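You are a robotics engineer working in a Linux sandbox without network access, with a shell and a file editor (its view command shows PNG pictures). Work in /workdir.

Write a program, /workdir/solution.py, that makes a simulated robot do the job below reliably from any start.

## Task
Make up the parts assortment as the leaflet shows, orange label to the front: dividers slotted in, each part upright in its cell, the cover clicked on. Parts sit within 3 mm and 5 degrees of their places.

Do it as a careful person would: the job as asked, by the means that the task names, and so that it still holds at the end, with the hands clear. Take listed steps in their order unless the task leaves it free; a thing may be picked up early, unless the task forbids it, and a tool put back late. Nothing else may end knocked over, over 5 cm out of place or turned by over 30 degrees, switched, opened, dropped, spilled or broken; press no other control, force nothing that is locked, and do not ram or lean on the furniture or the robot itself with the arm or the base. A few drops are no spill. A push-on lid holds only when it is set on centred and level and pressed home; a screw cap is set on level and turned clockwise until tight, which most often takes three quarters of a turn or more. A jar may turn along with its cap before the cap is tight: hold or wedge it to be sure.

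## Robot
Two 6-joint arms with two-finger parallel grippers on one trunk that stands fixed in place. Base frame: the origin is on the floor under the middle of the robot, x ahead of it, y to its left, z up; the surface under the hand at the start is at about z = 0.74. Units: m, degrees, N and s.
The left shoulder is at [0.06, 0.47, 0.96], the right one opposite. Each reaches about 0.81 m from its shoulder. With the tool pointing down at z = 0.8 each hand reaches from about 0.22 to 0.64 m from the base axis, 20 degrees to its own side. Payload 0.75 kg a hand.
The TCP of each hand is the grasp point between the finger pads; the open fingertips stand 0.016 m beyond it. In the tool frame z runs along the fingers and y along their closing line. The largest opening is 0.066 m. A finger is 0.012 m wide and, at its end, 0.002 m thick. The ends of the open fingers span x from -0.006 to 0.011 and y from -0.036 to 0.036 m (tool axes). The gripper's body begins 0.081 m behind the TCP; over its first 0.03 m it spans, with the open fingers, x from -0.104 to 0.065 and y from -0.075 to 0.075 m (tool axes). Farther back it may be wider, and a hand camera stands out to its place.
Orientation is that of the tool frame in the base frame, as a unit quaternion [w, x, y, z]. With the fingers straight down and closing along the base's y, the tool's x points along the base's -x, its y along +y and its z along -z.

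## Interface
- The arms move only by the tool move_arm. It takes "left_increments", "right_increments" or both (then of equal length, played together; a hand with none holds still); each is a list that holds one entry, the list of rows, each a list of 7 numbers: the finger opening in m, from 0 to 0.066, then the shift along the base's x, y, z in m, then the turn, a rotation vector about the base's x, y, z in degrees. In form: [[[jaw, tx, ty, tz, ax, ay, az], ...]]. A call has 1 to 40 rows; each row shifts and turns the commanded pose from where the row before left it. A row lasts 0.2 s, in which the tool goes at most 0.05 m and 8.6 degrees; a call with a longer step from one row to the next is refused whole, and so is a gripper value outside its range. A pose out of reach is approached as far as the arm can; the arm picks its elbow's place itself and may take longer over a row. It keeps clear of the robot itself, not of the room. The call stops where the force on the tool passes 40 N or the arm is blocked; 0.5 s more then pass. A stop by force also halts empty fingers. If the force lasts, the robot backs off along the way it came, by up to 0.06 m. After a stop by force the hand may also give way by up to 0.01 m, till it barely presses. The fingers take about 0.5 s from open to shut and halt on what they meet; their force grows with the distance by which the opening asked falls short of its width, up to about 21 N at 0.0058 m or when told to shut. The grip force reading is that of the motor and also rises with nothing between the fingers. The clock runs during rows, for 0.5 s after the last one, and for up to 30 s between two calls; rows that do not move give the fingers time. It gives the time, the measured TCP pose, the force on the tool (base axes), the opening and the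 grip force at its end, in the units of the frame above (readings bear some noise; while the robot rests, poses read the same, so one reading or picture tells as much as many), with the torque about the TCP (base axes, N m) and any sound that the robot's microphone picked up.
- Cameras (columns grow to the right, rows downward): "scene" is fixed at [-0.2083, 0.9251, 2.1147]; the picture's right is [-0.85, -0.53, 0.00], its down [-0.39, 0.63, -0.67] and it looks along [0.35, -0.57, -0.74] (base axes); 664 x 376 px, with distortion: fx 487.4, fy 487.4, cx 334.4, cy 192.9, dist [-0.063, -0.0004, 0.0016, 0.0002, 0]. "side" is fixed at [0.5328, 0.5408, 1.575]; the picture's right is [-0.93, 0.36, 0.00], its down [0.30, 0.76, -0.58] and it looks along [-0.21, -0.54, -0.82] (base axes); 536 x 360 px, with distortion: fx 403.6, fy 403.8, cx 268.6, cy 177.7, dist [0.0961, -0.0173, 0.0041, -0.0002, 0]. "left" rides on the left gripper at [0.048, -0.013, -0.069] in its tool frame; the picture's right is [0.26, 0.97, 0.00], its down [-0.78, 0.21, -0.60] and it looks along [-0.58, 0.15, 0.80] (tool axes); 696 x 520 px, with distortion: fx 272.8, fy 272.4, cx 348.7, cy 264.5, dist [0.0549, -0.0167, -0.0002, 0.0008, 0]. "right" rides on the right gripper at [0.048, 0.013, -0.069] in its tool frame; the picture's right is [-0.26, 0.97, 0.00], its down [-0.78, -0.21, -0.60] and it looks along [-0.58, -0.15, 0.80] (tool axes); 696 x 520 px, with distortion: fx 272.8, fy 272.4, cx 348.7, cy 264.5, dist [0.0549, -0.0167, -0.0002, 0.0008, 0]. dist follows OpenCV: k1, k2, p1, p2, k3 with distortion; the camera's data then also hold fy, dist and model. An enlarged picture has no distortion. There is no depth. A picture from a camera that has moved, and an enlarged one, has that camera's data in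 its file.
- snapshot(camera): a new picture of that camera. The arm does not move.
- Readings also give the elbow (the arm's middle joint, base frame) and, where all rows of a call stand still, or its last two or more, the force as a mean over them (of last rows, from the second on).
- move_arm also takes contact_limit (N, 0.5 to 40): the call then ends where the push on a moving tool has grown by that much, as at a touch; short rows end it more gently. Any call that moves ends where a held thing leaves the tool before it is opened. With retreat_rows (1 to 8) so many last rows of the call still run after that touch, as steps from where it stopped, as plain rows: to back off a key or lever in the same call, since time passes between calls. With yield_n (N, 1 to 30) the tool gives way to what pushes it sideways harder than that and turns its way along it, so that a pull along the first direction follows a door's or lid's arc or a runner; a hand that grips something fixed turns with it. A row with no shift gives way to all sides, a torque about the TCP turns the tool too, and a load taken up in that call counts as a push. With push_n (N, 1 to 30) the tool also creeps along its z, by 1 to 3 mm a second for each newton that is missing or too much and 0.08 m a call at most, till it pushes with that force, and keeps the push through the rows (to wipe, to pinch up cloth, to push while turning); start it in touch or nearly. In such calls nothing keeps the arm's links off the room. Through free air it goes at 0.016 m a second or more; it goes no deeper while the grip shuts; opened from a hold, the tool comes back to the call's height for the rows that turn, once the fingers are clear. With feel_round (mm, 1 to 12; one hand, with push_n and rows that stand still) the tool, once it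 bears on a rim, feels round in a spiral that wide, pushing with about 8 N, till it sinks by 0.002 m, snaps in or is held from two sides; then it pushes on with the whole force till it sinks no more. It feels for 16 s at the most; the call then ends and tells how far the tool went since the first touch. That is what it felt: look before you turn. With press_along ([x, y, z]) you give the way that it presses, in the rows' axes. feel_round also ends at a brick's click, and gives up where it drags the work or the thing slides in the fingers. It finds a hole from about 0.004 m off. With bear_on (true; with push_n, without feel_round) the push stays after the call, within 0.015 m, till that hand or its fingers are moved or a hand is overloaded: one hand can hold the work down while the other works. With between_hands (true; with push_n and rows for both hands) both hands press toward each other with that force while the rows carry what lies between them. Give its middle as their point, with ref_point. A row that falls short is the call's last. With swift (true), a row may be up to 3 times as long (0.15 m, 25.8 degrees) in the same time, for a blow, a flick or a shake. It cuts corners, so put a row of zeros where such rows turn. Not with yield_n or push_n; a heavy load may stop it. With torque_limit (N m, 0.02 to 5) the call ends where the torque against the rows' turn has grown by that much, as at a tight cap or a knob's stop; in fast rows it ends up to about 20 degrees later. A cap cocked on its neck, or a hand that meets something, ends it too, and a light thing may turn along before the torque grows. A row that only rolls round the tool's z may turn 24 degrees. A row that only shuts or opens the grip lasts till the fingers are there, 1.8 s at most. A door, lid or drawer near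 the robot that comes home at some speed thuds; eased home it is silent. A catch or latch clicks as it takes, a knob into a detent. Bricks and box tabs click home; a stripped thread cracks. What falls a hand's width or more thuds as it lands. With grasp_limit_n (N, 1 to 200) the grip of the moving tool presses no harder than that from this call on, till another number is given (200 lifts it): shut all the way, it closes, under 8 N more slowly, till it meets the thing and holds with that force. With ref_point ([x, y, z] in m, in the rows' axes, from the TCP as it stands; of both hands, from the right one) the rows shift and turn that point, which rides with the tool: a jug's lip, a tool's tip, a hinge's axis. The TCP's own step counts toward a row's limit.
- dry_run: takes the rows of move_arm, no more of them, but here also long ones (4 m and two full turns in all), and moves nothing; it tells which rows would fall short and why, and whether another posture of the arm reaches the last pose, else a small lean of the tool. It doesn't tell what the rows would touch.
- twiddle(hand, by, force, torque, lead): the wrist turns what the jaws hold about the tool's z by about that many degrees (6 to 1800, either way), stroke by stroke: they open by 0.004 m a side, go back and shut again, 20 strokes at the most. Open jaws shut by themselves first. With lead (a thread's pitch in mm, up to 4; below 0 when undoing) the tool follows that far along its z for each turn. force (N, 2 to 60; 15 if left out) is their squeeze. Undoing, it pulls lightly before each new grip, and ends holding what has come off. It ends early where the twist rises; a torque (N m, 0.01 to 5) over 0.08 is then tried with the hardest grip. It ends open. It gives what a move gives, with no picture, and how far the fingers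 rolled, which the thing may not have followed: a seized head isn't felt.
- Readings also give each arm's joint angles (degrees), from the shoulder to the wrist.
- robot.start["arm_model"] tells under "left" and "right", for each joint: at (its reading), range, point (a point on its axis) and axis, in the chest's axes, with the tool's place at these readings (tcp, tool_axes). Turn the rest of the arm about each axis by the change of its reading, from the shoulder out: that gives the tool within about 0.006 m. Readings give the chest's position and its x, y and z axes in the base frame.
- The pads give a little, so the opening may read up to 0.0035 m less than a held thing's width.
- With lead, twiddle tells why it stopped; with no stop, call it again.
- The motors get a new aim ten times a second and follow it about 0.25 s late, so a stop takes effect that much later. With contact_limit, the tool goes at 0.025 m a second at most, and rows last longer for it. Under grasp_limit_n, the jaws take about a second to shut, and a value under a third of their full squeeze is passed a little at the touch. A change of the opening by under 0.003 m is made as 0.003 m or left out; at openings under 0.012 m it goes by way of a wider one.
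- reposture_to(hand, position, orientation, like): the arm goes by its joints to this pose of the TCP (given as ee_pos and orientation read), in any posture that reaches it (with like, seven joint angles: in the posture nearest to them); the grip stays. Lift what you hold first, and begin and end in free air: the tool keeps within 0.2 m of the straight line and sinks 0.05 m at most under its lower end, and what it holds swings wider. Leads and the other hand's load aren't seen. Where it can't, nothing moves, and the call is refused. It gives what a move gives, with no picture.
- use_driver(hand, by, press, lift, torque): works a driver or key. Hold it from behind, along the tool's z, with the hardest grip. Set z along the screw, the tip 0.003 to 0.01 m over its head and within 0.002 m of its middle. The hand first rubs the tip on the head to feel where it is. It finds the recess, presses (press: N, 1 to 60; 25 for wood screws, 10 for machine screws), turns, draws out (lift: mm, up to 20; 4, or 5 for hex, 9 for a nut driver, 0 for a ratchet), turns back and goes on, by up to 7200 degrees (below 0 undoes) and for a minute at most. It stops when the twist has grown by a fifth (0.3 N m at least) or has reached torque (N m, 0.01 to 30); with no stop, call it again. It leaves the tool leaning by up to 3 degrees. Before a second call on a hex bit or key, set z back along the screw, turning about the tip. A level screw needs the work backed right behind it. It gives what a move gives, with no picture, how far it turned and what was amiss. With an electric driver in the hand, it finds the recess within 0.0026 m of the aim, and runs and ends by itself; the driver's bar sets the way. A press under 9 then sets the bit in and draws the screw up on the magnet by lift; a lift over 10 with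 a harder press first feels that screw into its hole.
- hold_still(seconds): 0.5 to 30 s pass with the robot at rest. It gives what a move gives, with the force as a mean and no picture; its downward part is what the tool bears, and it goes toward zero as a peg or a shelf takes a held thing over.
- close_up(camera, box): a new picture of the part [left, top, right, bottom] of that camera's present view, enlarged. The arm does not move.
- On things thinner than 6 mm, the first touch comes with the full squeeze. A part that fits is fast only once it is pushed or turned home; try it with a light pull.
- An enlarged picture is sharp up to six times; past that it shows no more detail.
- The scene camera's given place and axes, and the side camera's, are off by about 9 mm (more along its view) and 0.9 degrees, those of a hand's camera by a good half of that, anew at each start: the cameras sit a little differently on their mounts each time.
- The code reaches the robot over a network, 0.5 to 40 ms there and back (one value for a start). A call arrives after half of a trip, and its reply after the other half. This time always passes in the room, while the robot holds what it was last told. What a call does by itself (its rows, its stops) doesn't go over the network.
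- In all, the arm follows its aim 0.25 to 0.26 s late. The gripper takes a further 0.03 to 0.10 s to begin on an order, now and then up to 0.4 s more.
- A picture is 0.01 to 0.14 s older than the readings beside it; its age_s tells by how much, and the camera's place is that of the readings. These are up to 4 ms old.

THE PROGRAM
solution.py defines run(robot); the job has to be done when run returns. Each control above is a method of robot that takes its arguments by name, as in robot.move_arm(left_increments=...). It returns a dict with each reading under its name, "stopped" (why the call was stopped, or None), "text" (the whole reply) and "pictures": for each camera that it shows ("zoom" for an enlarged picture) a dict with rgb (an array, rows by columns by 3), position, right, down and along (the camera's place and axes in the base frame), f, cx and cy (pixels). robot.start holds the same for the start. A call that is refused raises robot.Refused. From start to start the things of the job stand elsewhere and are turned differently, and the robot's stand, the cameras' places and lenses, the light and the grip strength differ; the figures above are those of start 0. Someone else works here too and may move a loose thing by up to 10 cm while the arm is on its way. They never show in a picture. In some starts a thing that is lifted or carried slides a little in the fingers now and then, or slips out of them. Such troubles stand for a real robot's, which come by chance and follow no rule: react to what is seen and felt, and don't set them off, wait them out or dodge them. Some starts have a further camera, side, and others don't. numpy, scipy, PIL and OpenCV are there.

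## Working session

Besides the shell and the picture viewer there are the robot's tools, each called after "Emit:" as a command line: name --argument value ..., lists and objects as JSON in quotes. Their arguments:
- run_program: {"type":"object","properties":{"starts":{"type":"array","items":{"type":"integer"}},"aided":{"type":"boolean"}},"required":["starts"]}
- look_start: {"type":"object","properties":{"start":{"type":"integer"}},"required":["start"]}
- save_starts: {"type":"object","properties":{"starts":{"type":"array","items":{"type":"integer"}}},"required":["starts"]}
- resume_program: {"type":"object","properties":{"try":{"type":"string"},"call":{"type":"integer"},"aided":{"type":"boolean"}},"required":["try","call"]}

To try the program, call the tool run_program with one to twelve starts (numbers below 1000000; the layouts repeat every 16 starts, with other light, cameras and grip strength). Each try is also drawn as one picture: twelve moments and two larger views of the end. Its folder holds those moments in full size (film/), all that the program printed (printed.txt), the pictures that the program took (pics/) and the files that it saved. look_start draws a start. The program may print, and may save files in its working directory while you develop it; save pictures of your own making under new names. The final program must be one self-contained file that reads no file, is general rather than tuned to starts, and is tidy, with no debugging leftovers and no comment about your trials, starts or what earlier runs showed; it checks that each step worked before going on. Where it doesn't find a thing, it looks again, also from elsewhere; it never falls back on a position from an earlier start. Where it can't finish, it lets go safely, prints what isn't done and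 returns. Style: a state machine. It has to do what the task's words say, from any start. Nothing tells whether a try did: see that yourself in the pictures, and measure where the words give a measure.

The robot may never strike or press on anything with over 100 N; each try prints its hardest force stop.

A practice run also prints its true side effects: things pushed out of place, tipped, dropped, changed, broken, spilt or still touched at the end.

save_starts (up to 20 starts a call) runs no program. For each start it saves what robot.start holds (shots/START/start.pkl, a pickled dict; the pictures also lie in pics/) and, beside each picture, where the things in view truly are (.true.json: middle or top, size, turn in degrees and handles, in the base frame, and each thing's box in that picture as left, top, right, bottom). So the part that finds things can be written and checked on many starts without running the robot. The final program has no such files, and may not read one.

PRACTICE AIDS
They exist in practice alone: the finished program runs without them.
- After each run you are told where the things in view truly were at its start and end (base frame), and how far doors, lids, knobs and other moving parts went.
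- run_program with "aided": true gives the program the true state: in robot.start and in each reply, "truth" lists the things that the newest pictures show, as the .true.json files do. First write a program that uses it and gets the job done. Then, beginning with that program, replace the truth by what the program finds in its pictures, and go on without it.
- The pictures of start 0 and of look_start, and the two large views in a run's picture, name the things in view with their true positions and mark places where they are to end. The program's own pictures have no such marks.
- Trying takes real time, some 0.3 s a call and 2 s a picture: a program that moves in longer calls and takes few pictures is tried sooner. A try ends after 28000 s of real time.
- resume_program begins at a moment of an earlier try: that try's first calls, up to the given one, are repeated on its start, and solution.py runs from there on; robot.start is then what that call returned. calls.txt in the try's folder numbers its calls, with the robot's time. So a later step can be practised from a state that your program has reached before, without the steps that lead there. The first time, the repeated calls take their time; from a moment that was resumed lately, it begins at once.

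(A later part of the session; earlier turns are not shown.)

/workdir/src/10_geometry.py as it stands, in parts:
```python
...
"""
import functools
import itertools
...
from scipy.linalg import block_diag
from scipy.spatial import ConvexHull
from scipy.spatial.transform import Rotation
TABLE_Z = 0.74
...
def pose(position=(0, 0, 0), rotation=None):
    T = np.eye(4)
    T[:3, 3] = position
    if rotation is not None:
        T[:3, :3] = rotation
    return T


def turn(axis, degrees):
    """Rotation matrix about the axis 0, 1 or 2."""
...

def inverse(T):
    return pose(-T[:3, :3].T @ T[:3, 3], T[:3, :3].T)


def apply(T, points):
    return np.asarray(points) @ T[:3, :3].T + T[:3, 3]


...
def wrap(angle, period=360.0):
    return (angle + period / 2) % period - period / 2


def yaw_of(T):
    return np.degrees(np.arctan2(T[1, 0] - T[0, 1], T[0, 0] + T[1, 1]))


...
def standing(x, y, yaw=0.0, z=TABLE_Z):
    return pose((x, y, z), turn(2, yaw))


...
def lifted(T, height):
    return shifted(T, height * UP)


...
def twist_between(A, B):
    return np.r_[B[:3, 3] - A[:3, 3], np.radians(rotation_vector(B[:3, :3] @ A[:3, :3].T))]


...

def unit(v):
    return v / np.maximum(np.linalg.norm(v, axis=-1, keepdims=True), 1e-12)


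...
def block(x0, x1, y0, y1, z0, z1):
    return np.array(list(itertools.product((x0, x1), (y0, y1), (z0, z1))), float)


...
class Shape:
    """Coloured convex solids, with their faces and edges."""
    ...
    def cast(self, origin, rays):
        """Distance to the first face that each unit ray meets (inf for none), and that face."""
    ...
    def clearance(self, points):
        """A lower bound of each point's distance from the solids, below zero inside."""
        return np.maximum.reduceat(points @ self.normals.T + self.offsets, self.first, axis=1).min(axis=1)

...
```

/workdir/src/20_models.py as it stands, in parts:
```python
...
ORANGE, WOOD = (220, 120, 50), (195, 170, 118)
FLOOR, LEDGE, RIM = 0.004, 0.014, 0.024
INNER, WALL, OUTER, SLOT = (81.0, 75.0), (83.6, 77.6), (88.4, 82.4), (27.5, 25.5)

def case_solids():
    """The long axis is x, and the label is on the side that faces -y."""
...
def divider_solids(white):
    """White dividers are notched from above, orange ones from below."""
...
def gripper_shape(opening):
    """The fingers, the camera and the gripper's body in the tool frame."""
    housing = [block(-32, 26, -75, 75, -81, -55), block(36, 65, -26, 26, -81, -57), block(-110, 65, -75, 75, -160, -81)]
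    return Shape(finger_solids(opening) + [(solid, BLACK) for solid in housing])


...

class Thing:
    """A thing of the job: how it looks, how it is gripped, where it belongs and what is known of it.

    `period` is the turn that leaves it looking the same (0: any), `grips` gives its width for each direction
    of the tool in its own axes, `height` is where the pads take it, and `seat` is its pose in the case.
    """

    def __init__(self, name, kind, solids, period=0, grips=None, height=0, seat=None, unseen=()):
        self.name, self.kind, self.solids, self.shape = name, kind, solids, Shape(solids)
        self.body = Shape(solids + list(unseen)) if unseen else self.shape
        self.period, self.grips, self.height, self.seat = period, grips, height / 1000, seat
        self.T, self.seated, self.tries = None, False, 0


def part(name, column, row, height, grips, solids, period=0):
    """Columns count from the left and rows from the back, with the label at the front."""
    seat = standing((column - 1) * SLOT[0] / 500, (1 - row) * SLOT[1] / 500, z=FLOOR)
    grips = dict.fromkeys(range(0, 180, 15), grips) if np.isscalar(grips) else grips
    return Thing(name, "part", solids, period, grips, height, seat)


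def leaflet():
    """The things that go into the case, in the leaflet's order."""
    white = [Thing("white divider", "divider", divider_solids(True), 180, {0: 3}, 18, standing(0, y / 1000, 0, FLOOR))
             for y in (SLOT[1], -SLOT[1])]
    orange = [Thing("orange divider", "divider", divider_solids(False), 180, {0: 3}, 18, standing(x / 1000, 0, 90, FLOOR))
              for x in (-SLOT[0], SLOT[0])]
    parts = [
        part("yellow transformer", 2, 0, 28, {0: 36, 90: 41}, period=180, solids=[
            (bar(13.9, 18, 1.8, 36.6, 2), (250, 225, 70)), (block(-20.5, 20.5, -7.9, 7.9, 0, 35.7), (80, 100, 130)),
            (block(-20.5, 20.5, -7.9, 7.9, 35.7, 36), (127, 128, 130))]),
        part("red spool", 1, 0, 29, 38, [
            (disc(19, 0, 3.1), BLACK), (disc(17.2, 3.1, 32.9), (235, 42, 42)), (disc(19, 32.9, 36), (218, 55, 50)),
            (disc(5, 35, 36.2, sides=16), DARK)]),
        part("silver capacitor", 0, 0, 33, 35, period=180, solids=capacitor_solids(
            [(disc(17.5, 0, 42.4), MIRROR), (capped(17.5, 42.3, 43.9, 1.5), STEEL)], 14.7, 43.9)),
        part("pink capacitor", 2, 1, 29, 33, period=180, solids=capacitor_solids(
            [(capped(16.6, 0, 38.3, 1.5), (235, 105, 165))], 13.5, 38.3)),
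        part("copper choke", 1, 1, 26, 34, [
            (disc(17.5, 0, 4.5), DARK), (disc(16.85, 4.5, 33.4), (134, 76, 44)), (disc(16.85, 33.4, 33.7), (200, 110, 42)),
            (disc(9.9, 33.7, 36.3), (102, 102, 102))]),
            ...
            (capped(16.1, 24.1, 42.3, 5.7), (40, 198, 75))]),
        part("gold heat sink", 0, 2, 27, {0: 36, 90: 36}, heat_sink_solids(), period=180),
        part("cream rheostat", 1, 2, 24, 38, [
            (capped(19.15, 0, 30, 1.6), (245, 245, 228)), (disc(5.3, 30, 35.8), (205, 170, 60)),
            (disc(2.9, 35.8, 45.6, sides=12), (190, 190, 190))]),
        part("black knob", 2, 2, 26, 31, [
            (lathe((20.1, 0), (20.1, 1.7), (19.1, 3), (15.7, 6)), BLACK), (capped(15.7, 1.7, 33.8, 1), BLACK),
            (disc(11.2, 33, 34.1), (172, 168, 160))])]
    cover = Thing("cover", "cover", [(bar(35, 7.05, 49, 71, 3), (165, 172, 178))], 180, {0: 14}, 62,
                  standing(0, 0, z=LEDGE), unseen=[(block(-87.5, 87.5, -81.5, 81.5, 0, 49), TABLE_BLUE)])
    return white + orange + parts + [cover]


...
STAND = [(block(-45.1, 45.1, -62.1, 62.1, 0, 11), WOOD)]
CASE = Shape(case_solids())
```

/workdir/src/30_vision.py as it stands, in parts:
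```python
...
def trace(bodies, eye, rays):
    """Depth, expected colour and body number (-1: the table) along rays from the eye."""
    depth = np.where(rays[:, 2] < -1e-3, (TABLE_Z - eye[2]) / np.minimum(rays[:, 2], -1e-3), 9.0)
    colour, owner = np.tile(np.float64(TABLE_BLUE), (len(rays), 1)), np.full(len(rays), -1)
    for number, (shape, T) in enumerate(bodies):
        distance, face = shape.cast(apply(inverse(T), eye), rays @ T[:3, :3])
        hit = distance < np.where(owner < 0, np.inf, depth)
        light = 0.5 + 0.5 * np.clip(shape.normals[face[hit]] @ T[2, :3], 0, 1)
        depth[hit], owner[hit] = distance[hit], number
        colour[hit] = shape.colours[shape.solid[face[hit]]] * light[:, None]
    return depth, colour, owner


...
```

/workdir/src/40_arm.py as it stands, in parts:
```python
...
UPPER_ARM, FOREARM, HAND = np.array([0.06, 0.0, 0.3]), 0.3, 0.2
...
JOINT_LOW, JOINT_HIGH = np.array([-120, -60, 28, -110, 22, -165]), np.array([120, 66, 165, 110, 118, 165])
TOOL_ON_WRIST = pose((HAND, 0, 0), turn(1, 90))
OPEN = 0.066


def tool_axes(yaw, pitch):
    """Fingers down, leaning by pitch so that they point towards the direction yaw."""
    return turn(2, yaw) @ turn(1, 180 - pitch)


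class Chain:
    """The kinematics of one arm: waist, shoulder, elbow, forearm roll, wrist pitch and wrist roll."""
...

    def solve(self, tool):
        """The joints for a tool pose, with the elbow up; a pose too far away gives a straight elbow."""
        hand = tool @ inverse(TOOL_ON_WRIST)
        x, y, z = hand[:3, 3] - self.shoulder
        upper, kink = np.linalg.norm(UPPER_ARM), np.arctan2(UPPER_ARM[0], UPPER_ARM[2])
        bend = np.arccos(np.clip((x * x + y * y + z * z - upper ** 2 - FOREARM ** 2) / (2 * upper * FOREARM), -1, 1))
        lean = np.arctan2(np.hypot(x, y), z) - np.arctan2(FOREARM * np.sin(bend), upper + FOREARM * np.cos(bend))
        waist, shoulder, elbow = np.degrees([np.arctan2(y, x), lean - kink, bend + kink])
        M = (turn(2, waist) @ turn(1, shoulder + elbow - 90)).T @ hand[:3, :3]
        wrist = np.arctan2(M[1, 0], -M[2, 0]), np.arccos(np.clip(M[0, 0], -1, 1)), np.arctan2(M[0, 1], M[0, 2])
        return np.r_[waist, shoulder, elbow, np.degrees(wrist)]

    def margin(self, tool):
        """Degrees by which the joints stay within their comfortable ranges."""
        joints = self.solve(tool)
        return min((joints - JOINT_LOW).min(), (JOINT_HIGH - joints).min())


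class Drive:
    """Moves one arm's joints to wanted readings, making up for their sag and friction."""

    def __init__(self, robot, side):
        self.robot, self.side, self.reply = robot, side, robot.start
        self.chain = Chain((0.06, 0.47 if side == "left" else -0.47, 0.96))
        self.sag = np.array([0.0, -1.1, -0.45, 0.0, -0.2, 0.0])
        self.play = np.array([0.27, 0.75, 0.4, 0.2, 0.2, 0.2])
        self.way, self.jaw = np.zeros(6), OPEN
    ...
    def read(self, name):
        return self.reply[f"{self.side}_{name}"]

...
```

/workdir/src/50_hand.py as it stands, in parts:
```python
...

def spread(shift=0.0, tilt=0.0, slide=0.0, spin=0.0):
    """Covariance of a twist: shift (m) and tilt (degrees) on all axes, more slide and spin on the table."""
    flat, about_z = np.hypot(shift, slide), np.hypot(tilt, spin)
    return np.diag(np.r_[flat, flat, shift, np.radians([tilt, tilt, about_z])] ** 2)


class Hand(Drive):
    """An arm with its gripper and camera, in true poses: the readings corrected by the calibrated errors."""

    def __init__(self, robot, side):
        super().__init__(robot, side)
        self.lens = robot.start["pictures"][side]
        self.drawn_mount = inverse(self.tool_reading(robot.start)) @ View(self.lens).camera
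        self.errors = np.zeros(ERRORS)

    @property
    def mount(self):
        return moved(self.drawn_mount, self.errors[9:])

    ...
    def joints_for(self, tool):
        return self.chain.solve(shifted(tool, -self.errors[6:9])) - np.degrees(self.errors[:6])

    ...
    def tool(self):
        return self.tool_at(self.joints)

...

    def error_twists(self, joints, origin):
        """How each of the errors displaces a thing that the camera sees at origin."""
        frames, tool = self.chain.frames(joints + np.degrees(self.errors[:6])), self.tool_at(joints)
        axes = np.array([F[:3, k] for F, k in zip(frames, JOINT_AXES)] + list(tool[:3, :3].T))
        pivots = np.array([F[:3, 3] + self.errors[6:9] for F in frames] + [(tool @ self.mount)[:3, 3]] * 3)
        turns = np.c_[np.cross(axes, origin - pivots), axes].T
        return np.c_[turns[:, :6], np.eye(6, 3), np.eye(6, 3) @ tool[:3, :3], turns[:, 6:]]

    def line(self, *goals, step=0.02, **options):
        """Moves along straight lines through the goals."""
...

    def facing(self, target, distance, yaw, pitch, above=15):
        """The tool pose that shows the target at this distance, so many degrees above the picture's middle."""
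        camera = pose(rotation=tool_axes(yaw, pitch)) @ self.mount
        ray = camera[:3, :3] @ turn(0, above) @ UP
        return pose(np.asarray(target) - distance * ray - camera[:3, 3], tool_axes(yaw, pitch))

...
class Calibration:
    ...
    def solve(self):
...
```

```bash
cd /workdir; python3 - <<'E'
s=open('src/40_arm.py').read()
a=s.index('    def solve(self, tool):'); b=s.index('class Drive:')
s=s[:a]+'''    def solve(self, tool):
        """The joints for a tool pose or an array of them, elbow up; a pose too far away gives a straight elbow."""
        hand = tool @ inverse(TOOL_ON_WRIST)
        x, y, z = np.moveaxis(hand[..., :3, 3] - self.shoulder, -1, 0)
        upper, kink = np.linalg.norm(UPPER_ARM), np.arctan2(UPPER_ARM[0], UPPER_ARM[2])
        bend = np.arccos(np.clip((x * x + y * y + z * z - upper ** 2 - FOREARM ** 2) / (2 * upper * FOREARM), -1, 1))
        lean = np.arctan2(np.hypot(x, y), z) - np.arctan2(FOREARM * np.sin(bend), upper + FOREARM * np.cos(bend))
        arm = np.degrees(np.stack([np.arctan2(y, x), lean - kink, bend + kink], axis=-1))
        forearm = Rotation.from_euler("ZY", (arm @ [[1, 0], [0, 1], [0, 1]] - (0, 90)).reshape(-1, 2), degrees=True)
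        M = forearm.inv().as_matrix().reshape(hand[..., :3, :3].shape) @ hand[..., :3, :3]
        wrist = [np.arctan2(M[..., 1, 0], -M[..., 2, 0]), np.arccos(np.clip(M[..., 0, 0], -1, 1)),
                 np.arctan2(M[..., 0, 1], M[..., 0, 2])]
        return np.concatenate([arm, np.degrees(np.stack(wrist, axis=-1))], axis=-1)


'''+s[b:]
s=s.replace('''OPEN = 0.066


def tool_axes(yaw, pitch):
    """Fingers down, leaning by pitch so that they point towards the direction yaw."""
    return turn(2, yaw) @ turn(1, 180 - pitch)
''','''OPEN = 0.066
''')
open('src/40_arm.py','w').write(s)

s=open('src/10_geometry.py').read()
s=s.replace('''def inverse(T):''','''def tool_axes(yaw, pitch):
    """Fingers down, leaning by pitch so that they point towards the direction yaw."""
    return turn(2, yaw) @ turn(1, 180 - pitch)


def inverse(T):''')
s=s.replace('''def unit(v):''','''def spread(shift=0.0, tilt=0.0, slide=0.0, spin=0.0):
    """Covariance of a twist: shift (m) and tilt (degrees) on all axes, more slide and spin on the table."""
    flat, about_z = np.hypot(shift, slide), np.hypot(tilt, spin)
    return np.diag(np.r_[flat, flat, shift, np.radians([tilt, tilt, about_z])] ** 2)


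def spread_in(T, shifts, turns):
    """Covariance of a twist with these deviations along and about the axes of T."""
    axes = block_diag(T[:3, :3], T[:3, :3])
    return axes @ np.diag(np.r_[shifts, np.radians(turns)] ** 2) @ axes.T


def distance(A, B):
    """How far two poses are apart, seen from above."""
    return np.linalg.norm(A[:2, 3] - B[:2, 3])


def unit(v):''')
open('src/10_geometry.py','w').write(s)
s=open('src/30_vision.py').read()
s=s.replace('''        distance, face = shape.cast(apply(inverse(T), eye), rays @ T[:3, :3])
        hit = distance < np.where(owner < 0, np.inf, depth)''','''        reach, face = shape.cast(apply(inverse(T), eye), rays @ T[:3, :3])
        hit = reach < np.where(owner < 0, np.inf, depth)''').replace("depth[hit], owner[hit] = distance[hit], number","depth[hit], owner[hit] = reach[hit], number")
open('src/30_vision.py','w').write(s)

s=open('src/50_hand.py').read()
a=s.index('def spread('); b=s.index('class Hand(')
s=s[:a]+s[b:]
s=s.replace('''    def error_twists(''','''    def margin(self, tools):
        """Degrees by which the joints stay within their comfortable ranges at these poses."""
        joints = self.joints_for(tools)
        return np.minimum(joints - JOINT_LOW, JOINT_HIGH - joints).min(axis=-1)

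    def effort(self, tools):
        """How awkward it is to reach these poses from above; infinite where it can't be done."""
        margin = np.minimum(self.margin(tools), self.margin(lifted(tools, 0.07)))
        twisted = np.sum((self.joints_for(tools)[..., 3::2] / (130, 170)) ** 2, axis=-1)
        return np.where(margin > 1, (np.maximum(14 - margin, 0) / 9) ** 2 + twisted, np.inf)

    def error_twists(''')
s=s.replace("def facing(self, target, distance, yaw, pitch, above=15):\n        \"\"\"The tool pose that shows the target at this distance,","def facing(self, target, away, yaw, pitch, above=15):\n        \"\"\"The tool pose that shows the target from so far away,").replace("np.asarray(target) - distance * ray","np.asarray(target) - away * ray")
s=s.replace('''    def facing(''','''    def settle(self, goal, good, tries=6):
        """Goes to the goal again and again until the miss, a twist, is good."""
        for _ in range(tries):
            if good(twist_between(self.tool, goal)):
                return True
            if self.line(goal):
                return False
        return good(twist_between(self.tool, goal))

    def facing(''')
open('src/50_hand.py','w').write(s)

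s=open('src/20_models.py').read()
a=s.index('class Thing:'); b=s.index('def leaflet():')
s=s[:a]+'''class Thing:
    """A thing of the job: how it looks, how it is gripped, where it belongs and what is known of it.

    `period` is the turn that leaves it looking the same (0: any). Each of the `holds` is a point for the pads,
    the direction of the tool and the width there. `seat` is its pose in the case. `T` is its pose as last
    seen, and `base` is the case or the stand if it rests on one of them.
    """

    def __init__(self, name, kind, solids, period, holds=(), seat=None, unseen=()):
        self.name, self.kind, self.solids, self.period, self.seat = name, kind, solids, period, seat
        self.shape = Shape(solids)
        self.body = Shape(solids + list(unseen)) if unseen else self.shape
        self.turns = np.array([standing(0, 0, yaw, 0) for yaw in range(0, 360, period or 15)])
        grips = [(pose(np.divide(point, 1000), tool_axes(yaw + flip, pitch)) @ pose(-PAD), width / 1000, pitch)
                 for point, yaw, width in holds for flip in (0, 180) for pitch in PITCHES]
        self.grips, self.widths, self.pitches = map(np.array, zip(*grips)) if grips else ((), (), ())
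        self.T, self.base, self.seated, self.tries = None, None, False, 0

    @property
    def middle(self):
        return apply(self.T, self.shape.middle)


def part(name, column, row, height, widths, solids, period=0):
    """Columns count from the left and rows from the back, with the label at the front."""
    seat = standing((column - 1) * SLOT[0] / 500, (1 - row) * SLOT[1] / 500, z=FLOOR)
    widths = dict.fromkeys(range(0, 180, 15), widths) if np.isscalar(widths) else widths
    return Thing(name, "part", solids, period, [((0, 0, height), yaw, width) for yaw, width in widths.items()], seat)


def divider(white, side):
    seat = standing(0, side * SLOT[1] / 1000, 0, FLOOR) if white else standing(side * SLOT[0] / 1000, 0, 90, FLOOR)
    return Thing("white divider" if white else "orange divider", "divider", divider_solids(white), 180, [((0, 0, 18), 0, 3)], seat)


def empty_case():
    holds = [((x, side * (INNER[1] + 1.3), 22.5), 0, 2.5) for x in (-55, 0, 55) for side in (-1, 1)]
    holds += [((side * (INNER[0] + 1.3), y, 22.5), 90, 2.5) for y in (-51, 0, 51) for side in (-1, 1)]
    return Thing("case", "case", case_solids(), 180, holds)


'''+s[b:]
a=s.index('    white = [Thing('); b=s.index('    parts = [')
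s=s[:a]+'''    dividers = [divider(white, side) for white in (True, False) for side in (1, -1)]
'''+s[b:]
s=s.replace('''180, {0: 14}, 62,
                  standing''','''180, [((0, 0, 62), 0, 14)],
                  standing''').replace("return white + orange + parts + [cover]","return dividers + parts + [cover]")
s=s.replace("INNER, WALL, OUTER, SLOT =","PAD, PITCHES = np.array([0.002, 0.0, 0.008]), (0, 7, 14, 21, 28, 35, 42)\nINNER, WALL, OUTER, SLOT =")
s=s.replace("CASE = Shape(case_solids())","LABEL = Shape([(block(-48, 48, -OUTER[1] - 0.2, -OUTER[1], 3.5, 13), ORANGE)])\nCASE = Shape(case_solids())")
open('src/20_models.py','w').write(s)
E
cat > src/60_bench.py <<'E'


# ---------------------------------------------------------------------------------------------- bench

Plan = collections.namedtuple("Plan", "cost hand thing grip goal")
FRONT = -90  # the case's yaw with its label towards the robot


class Bench:
    """What is known of the table and the things on it, and the planning of grips and ways."""

    def __init__(self, hands):
        self.hands, self.steps, self.case = hands, leaflet(), empty_case()
        self.stand, self.cover = Thing("stand", "stand", STAND, 360), self.steps[-1]
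        self.things = [self.case, self.stand] + self.steps
        self.edge = None

    def known(self, *but):
        return [thing for thing in self.things if thing.T is not None and thing not in but]

    def resting_on(self, base):
        return [thing for thing in self.known() if thing.base is base]

    def relocate(self, thing, T):
        """Notes a new pose of a thing, and of all that rests on it."""
        for load in self.resting_on(thing):
            load.T = T @ inverse(thing.T) @ load.T
        thing.T = T

    def others(self, *but):
        return [(thing.shape, thing.T) for thing in self.known(*but)]

    def cloud(self, *but):
        return np.concatenate([apply(thing.T, thing.body.cloud) for thing in self.known(*but)])

    def top(self, thing):
        return apply(thing.T, thing.body.points)[:, 2].max()

    def height_between(self, A, B, reach, *but):
        """The top of the highest thing within reach of the way from A to B."""
        way = np.linspace(A[:2, 3], B[:2, 3], 20)
        return max([TABLE_Z] + [self.top(thing) for thing in self.known(*but)
                                if np.linalg.norm(way - thing.middle[:2], axis=1).min() < reach + thing.body.radius])

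    @staticmethod
    def gap(tool, opening, cloud):
        """How far the gripper stays from the cloud and, but for its fingertips, from the table."""
        gripper = gripper_shape(round(min(opening, OPEN), 3))
        near = cloud[np.abs(cloud - tool[:3, 3]).max(axis=1) < 0.16]
        above = apply(tool, gripper.points)[:, 2] - TABLE_Z + np.where(gripper.points[:, 2] > 0, 0.004, -0.005)
        return min(above.min(), gripper.clearance(apply(inverse(tool), near)).min(initial=1.0))

    def crowding(self, tool, opening, cloud):
        gap = self.gap(tool, opening, cloud)
        return (max(0.009 - gap, 0) / 0.005) ** 2 if gap > 0.001 else np.inf

    def plan(self, thing, goal, start=None, hands=None):
        """The best hand and grip for taking a thing from its place to the goal, or None."""
        start, cloud, best = thing.T if start is None else start, self.cloud(thing), None
        goals, known = goal @ thing.turns, {}

        def crowding(tool, opening):
            key = tuple(tool[:3].round(4).ravel() + 0.0)
            if key not in known:
                known[key] = self.crowding(tool, opening, cloud)
            return known[key]

        for hand in hands or self.hands:
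            takes, puts = start @ thing.grips, goals[:, None] @ thing.grips
            costs = hand.effort(takes) + hand.effort(puts) + (thing.pitches / 30) ** 2
            for turned, grip in zip(*np.unravel_index(np.argsort(costs, axis=None), costs.shape)):
                cost = costs[turned, grip]
                if cost >= (best.cost if best else 20):
                    break
                cost += crowding(takes[grip], thing.widths[grip] + 0.01) + crowding(puts[turned, grip], thing.widths[grip] + 0.006)
                if cost < (best.cost if best else 20):
                    best = Plan(cost, hand, thing, grip, goals[turned])
        return best

    def free_spots(self, thing, avoid):
        """Free places on the table, away from the poses of the case in `avoid`, handiest first."""
        cloud = cKDTree(np.concatenate([self.cloud(thing)[:, :2]] + [apply(T, CASE.cloud[::8])[:, :2] for T in avoid]))
        spots = np.array(list(itertools.product(np.arange(self.edge + 0.06, 0.58, 0.02), np.arange(-0.46, 0.47, 0.02))))
        room = cloud.query(spots)[0] - thing.body.radius
        reach = np.linalg.norm(spots - self.hands[0].chain.shoulder[:2], axis=1)
        costs = np.abs(reach - 0.4) / 0.1 + np.maximum(0.05 - room, 0) / 0.015 + np.linalg.norm(spots - thing.middle[:2], axis=1) / 0.4
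        return [spots[k] for k in np.argsort(costs) if room[k] > 0.02]

    def plan_aside(self, thing, avoid, then=None):
        """The best plan for setting a thing down on a free spot, from where it can go on to the pose `then`."""
        plans = []
        for spot in self.free_spots(thing, avoid):
            if not any(np.isfinite(hand.effort(standing(*spot) @ thing.grips)).any()
                       and np.isfinite(hand.effort(thing.T @ thing.grips)).any() for hand in self.hands):
                continue
            for yaw in range(0, thing.period or 1, 45):
                first = self.plan(thing, standing(*spot, yaw))
                second = first and (self.plan(thing, then, start=first.goal) if then is not None else first._replace(cost=0))
                plans += [first._replace(cost=first.cost + second.cost)] if second else []
            if plans and (min(plan.cost for plan in plans) < 2.5 or len(plans) > 12):
                break
        return min(plans, key=lambda plan: plan.cost, default=None)

    def strain(self, case, things):
        """How hard it is to put each of the things into the case at this pose, with the hand that is next to it."""
        costs = []
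        for thing in things:
            hand = self.hands[0] if thing.kind == "part" else min(self.hands, key=lambda hand: abs(hand.chain.shoulder[1] - thing.T[1, 3]))
            costs.append(min(8.0, np.min(hand.effort(case @ thing.seat @ thing.grips) + (thing.pitches / 30) ** 2)))
        return np.array(costs)

    def route(self, things):
        """The poses by which the case best slides to a place for working on the things, and the parts in its way."""
        start, load = self.case.T, self.resting_on(self.case)
        parts = [thing for thing in self.known(*load) if thing.kind == "part"]
        fixed = self.cloud(self.case, *parts, *load)[::3]
        points = np.concatenate([[thing.middle for thing in parts] + [np.zeros(3)], fixed[np.abs(fixed[:, 1]) < 0.35]])
        spin = wrap(FRONT - yaw_of(start))
        share = np.linspace(0, 1, 31)
        early, late = np.minimum(2 * share, 1), np.maximum(2 * share - 1, 0)
        routes = []
        for x, y in itertools.product(max(self.edge + 0.095, 0.335) + np.arange(0, 0.09, 0.02), np.arange(-0.06, 0.09, 0.015)):
            strains = self.strain(standing(x, y, FRONT), things)
            for angle in (spin, spin - 360 * np.sign(spin))[:1 + (abs(spin) > 140)]:
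                for slid, turned in ((share, share), (early, late), (late, early))[:1 + 2 * (abs(spin) > 15)]:
                    path = [standing(*(start[:2, 3] + a * ((x, y) - start[:2, 3])), yaw_of(start) + b * angle) for a, b in zip(slid, turned)]
                    gaps = np.array([np.linalg.norm(np.maximum(np.abs(apply(inverse(T), points)[:, :2]) - CASE.high[:2], 0), axis=1)
                                     for T in path])
                    blocked = gaps[1:].min(axis=0) < np.minimum(np.r_[[0.036] * len(parts), [0.012] * (len(points) - len(parts))], gaps[0] - 0.001)
                    blocked[:len(parts)] |= gaps[-1, :len(parts)] < 0.03
                    cost = 3 * strains[0] + strains.sum() + 2 * blocked[:len(parts)].sum() + abs(angle) / 90 + (slid is not share)
                    if not blocked[len(parts):].any():
                        routes.append((cost, path, list(itertools.compress(parts, blocked))))
        return min(routes, key=lambda route: route[0], default=(0, None, None))[1:]

    def stroke(self, path):
        """The hand and grip that drag the case farthest along the path, and how far that is."""
        case, best = self.case, None
        load = self.resting_on(case)
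        inside = np.concatenate([apply(thing.T, thing.body.cloud) for thing in load] + [np.zeros((1, 3))])
        outside = self.cloud(case, *load)
        for hand in self.hands:
            tools = np.array(path)[:, None] @ case.grips
            efforts = hand.effort(tools)
            counts = np.cumprod(np.isfinite(efforts), axis=0).sum(axis=0)
            for grip in np.argsort(-counts):
                count = counts[grip]
                if count < 4 or best and -count / 4 > best[0].cost:
                    break
                cost = efforts[:count, grip].max() + (case.pitches[grip] / 25) ** 2 + self.crowding(tools[0, grip], 0.012, inside) - count / 4
                cost += max(self.crowding(tool, 0.016, outside) for tool in tools[:count:3, grip]) if np.isfinite(cost) else 0
                if cost < (best[0].cost if best else np.inf):
                    best = Plan(cost, hand, case, grip, path[count - 1]), path[:count]
        return best or (None, None)
E
sed -i 's/^import functools$/import collections\nimport functools/; s/^from scipy.spatial import ConvexHull$/from scipy.spatial import ConvexHull, cKDTree/' src/10_geometry.py
sh build.sh; cat > t19.py <<'E'
from vt import *
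import json,types
class FH(Hand):
    def __init__(s,side): s.side=side; s.chain=Chain((0.06,0.47 if side=='left' else -0.47,0.96)); s.errors=np.zeros(15)
def bench(s):
    B=Bench([FH('left'),FH('right')]); B.edge=0.25
    t=json.load(open(f'shots/{s}/pics/000_scene.true.json')); t=t if isinstance(t,list) else t['things']
    for x in t:
        w=x['name'].split()
        th=[h for h in B.things if h.T is None and h.name.split()[0] in w and h.name.split()[-1]==w[-1]][0]; th.T=standing(*x['centre'][:2],x['yaw'],x['foot_top_z'][0])
        if th.kind=='divider': th.base=B.stand
    return B
def show(p): return '-' if p is None else '%s%d:%.1f'%(p.hand.side[0],p.thing.pitches[p.grip],p.cost)
if __name__=='__main__':
  for s in map(int,sys.argv[1:]) if sys.argv[1:] else range(16):
    B=bench(s); t0=time.time(); out=[]
    for it in range(10):
        if abs(wrap(yaw_of(B.case.T)+90))<6 and B.strain(B.case.T,B.steps).max()<3: break
        path,inway=B.route(B.steps)
        if path is None: out.append('NOROUTE'); break
        if inway:
            th=inway[0]; p=B.plan_aside(th,path,path[-1]@th.seat); out.append('park %s %s'%(th.name.split()[0],show(p)))
            if p is None: break
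            th.T=p.goal; continue
        p,part=B.stroke(path); out.append('drag %s %d'%(show(p),len(part or [])))
        if p is None: break
        B.case.T=p.goal
    out.append('case %s'%B.case.T[:2,3].round(3)); t1=time.time()
    for th in B.steps:
        g=B.case.T@th.seat; p=B.plan(th,g)
        if p is None or p.cost>5:
            q=B.plan_aside(th,[],g) if th.kind!='divider' else None; out.append('(%s %s via %s)'%(th.name.split()[0],show(p),show(q)))
        else: out.append(show(p))
        th.T=g
    print(s,*out,'%.0fs %.0fs'%(t1-t0,time.time()-t1),flush=True)
E
export OMP_NUM_THREADS=1 OPENBLAS_NUM_THREADS=1; python3 t19.py 0 1 2 3 4 5 6 7 > my/o1.txt 2>&1 & python3 t19.py 8 9 10 11 12 13 14 15 > my/o2.txt 2>&1; wait; cat my/o1.txt my/o2.txt
```

```text
0 park yellow l21:2.4 drag r0:-7.7 31 case [0.345 0.   ] r7:2.7 r0:2.0 r0:1.9 r0:2.6 (yellow - via -) l7:1.7 l14:0.8 l7:1.4 r0:1.4 l28:2.7 l0:2.0 (cream r28:5.3 via r35:5.5) l7:1.1 r0:0.2 1s 18s
1 park yellow l28:3.9 park pink l0:0.6 park black l0:0.1 drag l0:-7.6 31 case [0.345 0.   ] r0:2.4 r0:1.8 r0:1.8 r0:2.5 (yellow - via -) l28:2.9 l0:0.8 l7:1.5 (copper r35:5.1 via r35:4.3) l0:1.2 l0:1.9 l7:2.3 l7:1.1 r0:0.2 3s 23s
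2 drag r0:-7.2 31 case [0.345 0.   ] r0:2.8 r0:2.1 r0:1.9 r0:2.5 (yellow - via -) r35:4.3 l14:0.7 l14:1.6 l0:1.4 l14:1.5 l0:1.9 l7:3.1 l14:1.5 r0:0.2 1s 25s
3 drag r0:-7.7 31 case [0.345 0.   ] r0:2.4 r0:1.8 r0:1.9 r0:2.5 (yellow - via -) r35:4.3 l0:0.8 l14:1.7 l0:1.4 l0:1.2 l0:2.1 l0:2.2 l21:2.5 r0:0.2 1s 15s
4 park red l21:1.4 park silver l0:0.1 drag r7:-7.5 31 case [0.345 0.   ] r0:2.0 r0:1.7 r0:1.8 r0:2.5 (yellow - via -) l7:1.5 l0:0.8 l14:1.4 r0:1.4 l0:1.2 l0:1.9 l0:2.2 l7:1.1 r0:0.2 2s 10s
5 park silver l0:0.5 park pink l0:0.2 drag l0:-7.7 31 case [0.345 0.015] r0:2.5 r0:1.7 r0:1.8 r14:2.8 (yellow - via -) l7:2.0 l0:0.8 l7:1.0 l0:1.9 l0:1.2 l0:2.0 (cream - via l35:5.4) l21:2.3 r0:0.1 2s 19s
6 park cream l0:0.0 drag r0:-7.0 31 case [0.345 0.   ] r14:2.7 r0:2.1 r0:1.9 r7:2.5 (yellow - via -) r21:1.9 r35:4.7 l14:1.6 l0:1.4 l0:1.2 (gold - via -) l0:2.2 l14:1.5 r0:0.2 2s 16s
7 park pink l0:0.6 park copper l28:1.6 drag l0:-7.6 31 case [0.345 0.   ] r0:2.0 r0:1.7 r0:1.8 r0:2.5 (yellow - via -) l7:1.5 l35:4.0 l14:1.7 l0:1.4 l0:1.2 l0:1.9 l0:2.2 l14:1.5 r14:0.4 2s 11s
8 drag r0:-7.7 31 case [0.345 0.   ] r0:2.1 r0:1.8 r0:1.9 r0:2.6 (yellow - via -) l21:2.1 l0:0.8 l14:1.3 l21:2.1 l0:1.8 l0:1.9 l7:2.3 r35:4.4 r0:0.2 1s 13s
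9 drag r0:-5.3 31 case [ 0.345 -0.045] r0:2.4 r0:2.0 r0:2.0 r0:2.0 (yellow - via -) l21:2.3 l14:0.7 l28:3.9 l21:2.0 l14:1.4 l0:2.1 l7:2.4 l21:2.2 r0:0.2 1s 6s
10 park green l7:0.3 park gold l0:0.1 drag r0:-7.7 31 case [0.345 0.   ] r0:2.7 r0:2.0 r0:1.9 r0:2.6 (yellow - via -) l7:1.8 l14:0.6 l7:1.4 l0:1.4 l0:1.2 l0:1.9 l0:2.2 l14:1.6 r0:0.2 2s 9s
11 park pink l0:0.7 drag l0:-7.7 31 case [0.345 0.   ] r0:2.1 r0:1.8 r0:1.9 r0:2.6 (yellow - via -) l7:1.5 l0:0.7 l7:1.8 l0:1.4 l7:1.4 l0:2.0 l21:4.1 (black - via -) r0:0.4 1s 11s
12 park yellow l0:1.9 drag r0:-7.7 31 case [ 0.345 -0.045] r0:2.2 r0:1.9 r0:1.8 r0:1.8 (yellow - via -) l28:2.4 l14:0.6 l28:2.1 l14:2.4 l0:1.2 l14:2.7 l14:2.9 l21:2.2 r0:0.2 2s 19s
13 drag r0:-7.7 31 case [ 0.345 -0.03 ] r0:1.8 r0:1.7 r0:1.8 r0:1.8 (yellow - via -) l21:1.9 l0:0.8 l21:2.0 l7:2.0 l0:1.2 l0:2.1 l0:2.3 l28:2.4 r0:0.0 1s 1s
14 park copper l21:1.5 drag l0:-7.1 31 case [0.345 0.   ] r0:2.0 r0:1.7 r0:1.8 r7:2.4 (yellow - via -) l7:1.9 l21:1.8 l14:1.4 l0:1.4 (green r35:6.7 via r35:6.3) l0:2.2 l21:3.5 l7:1.1 r7:0.3 2s 24s
15 park black l0:0.4 drag r0:-7.7 31 case [ 0.345 -0.015] r0:2.7 r0:2.1 r0:2.0 r0:2.2 (yellow - via -) l21:1.9 l14:0.6 l28:3.2 r28:3.8 (green l42:6.1 via l42:5.5) l0:2.0 r28:4.9 l7:1.4 r0:0.3 1s 4s
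```

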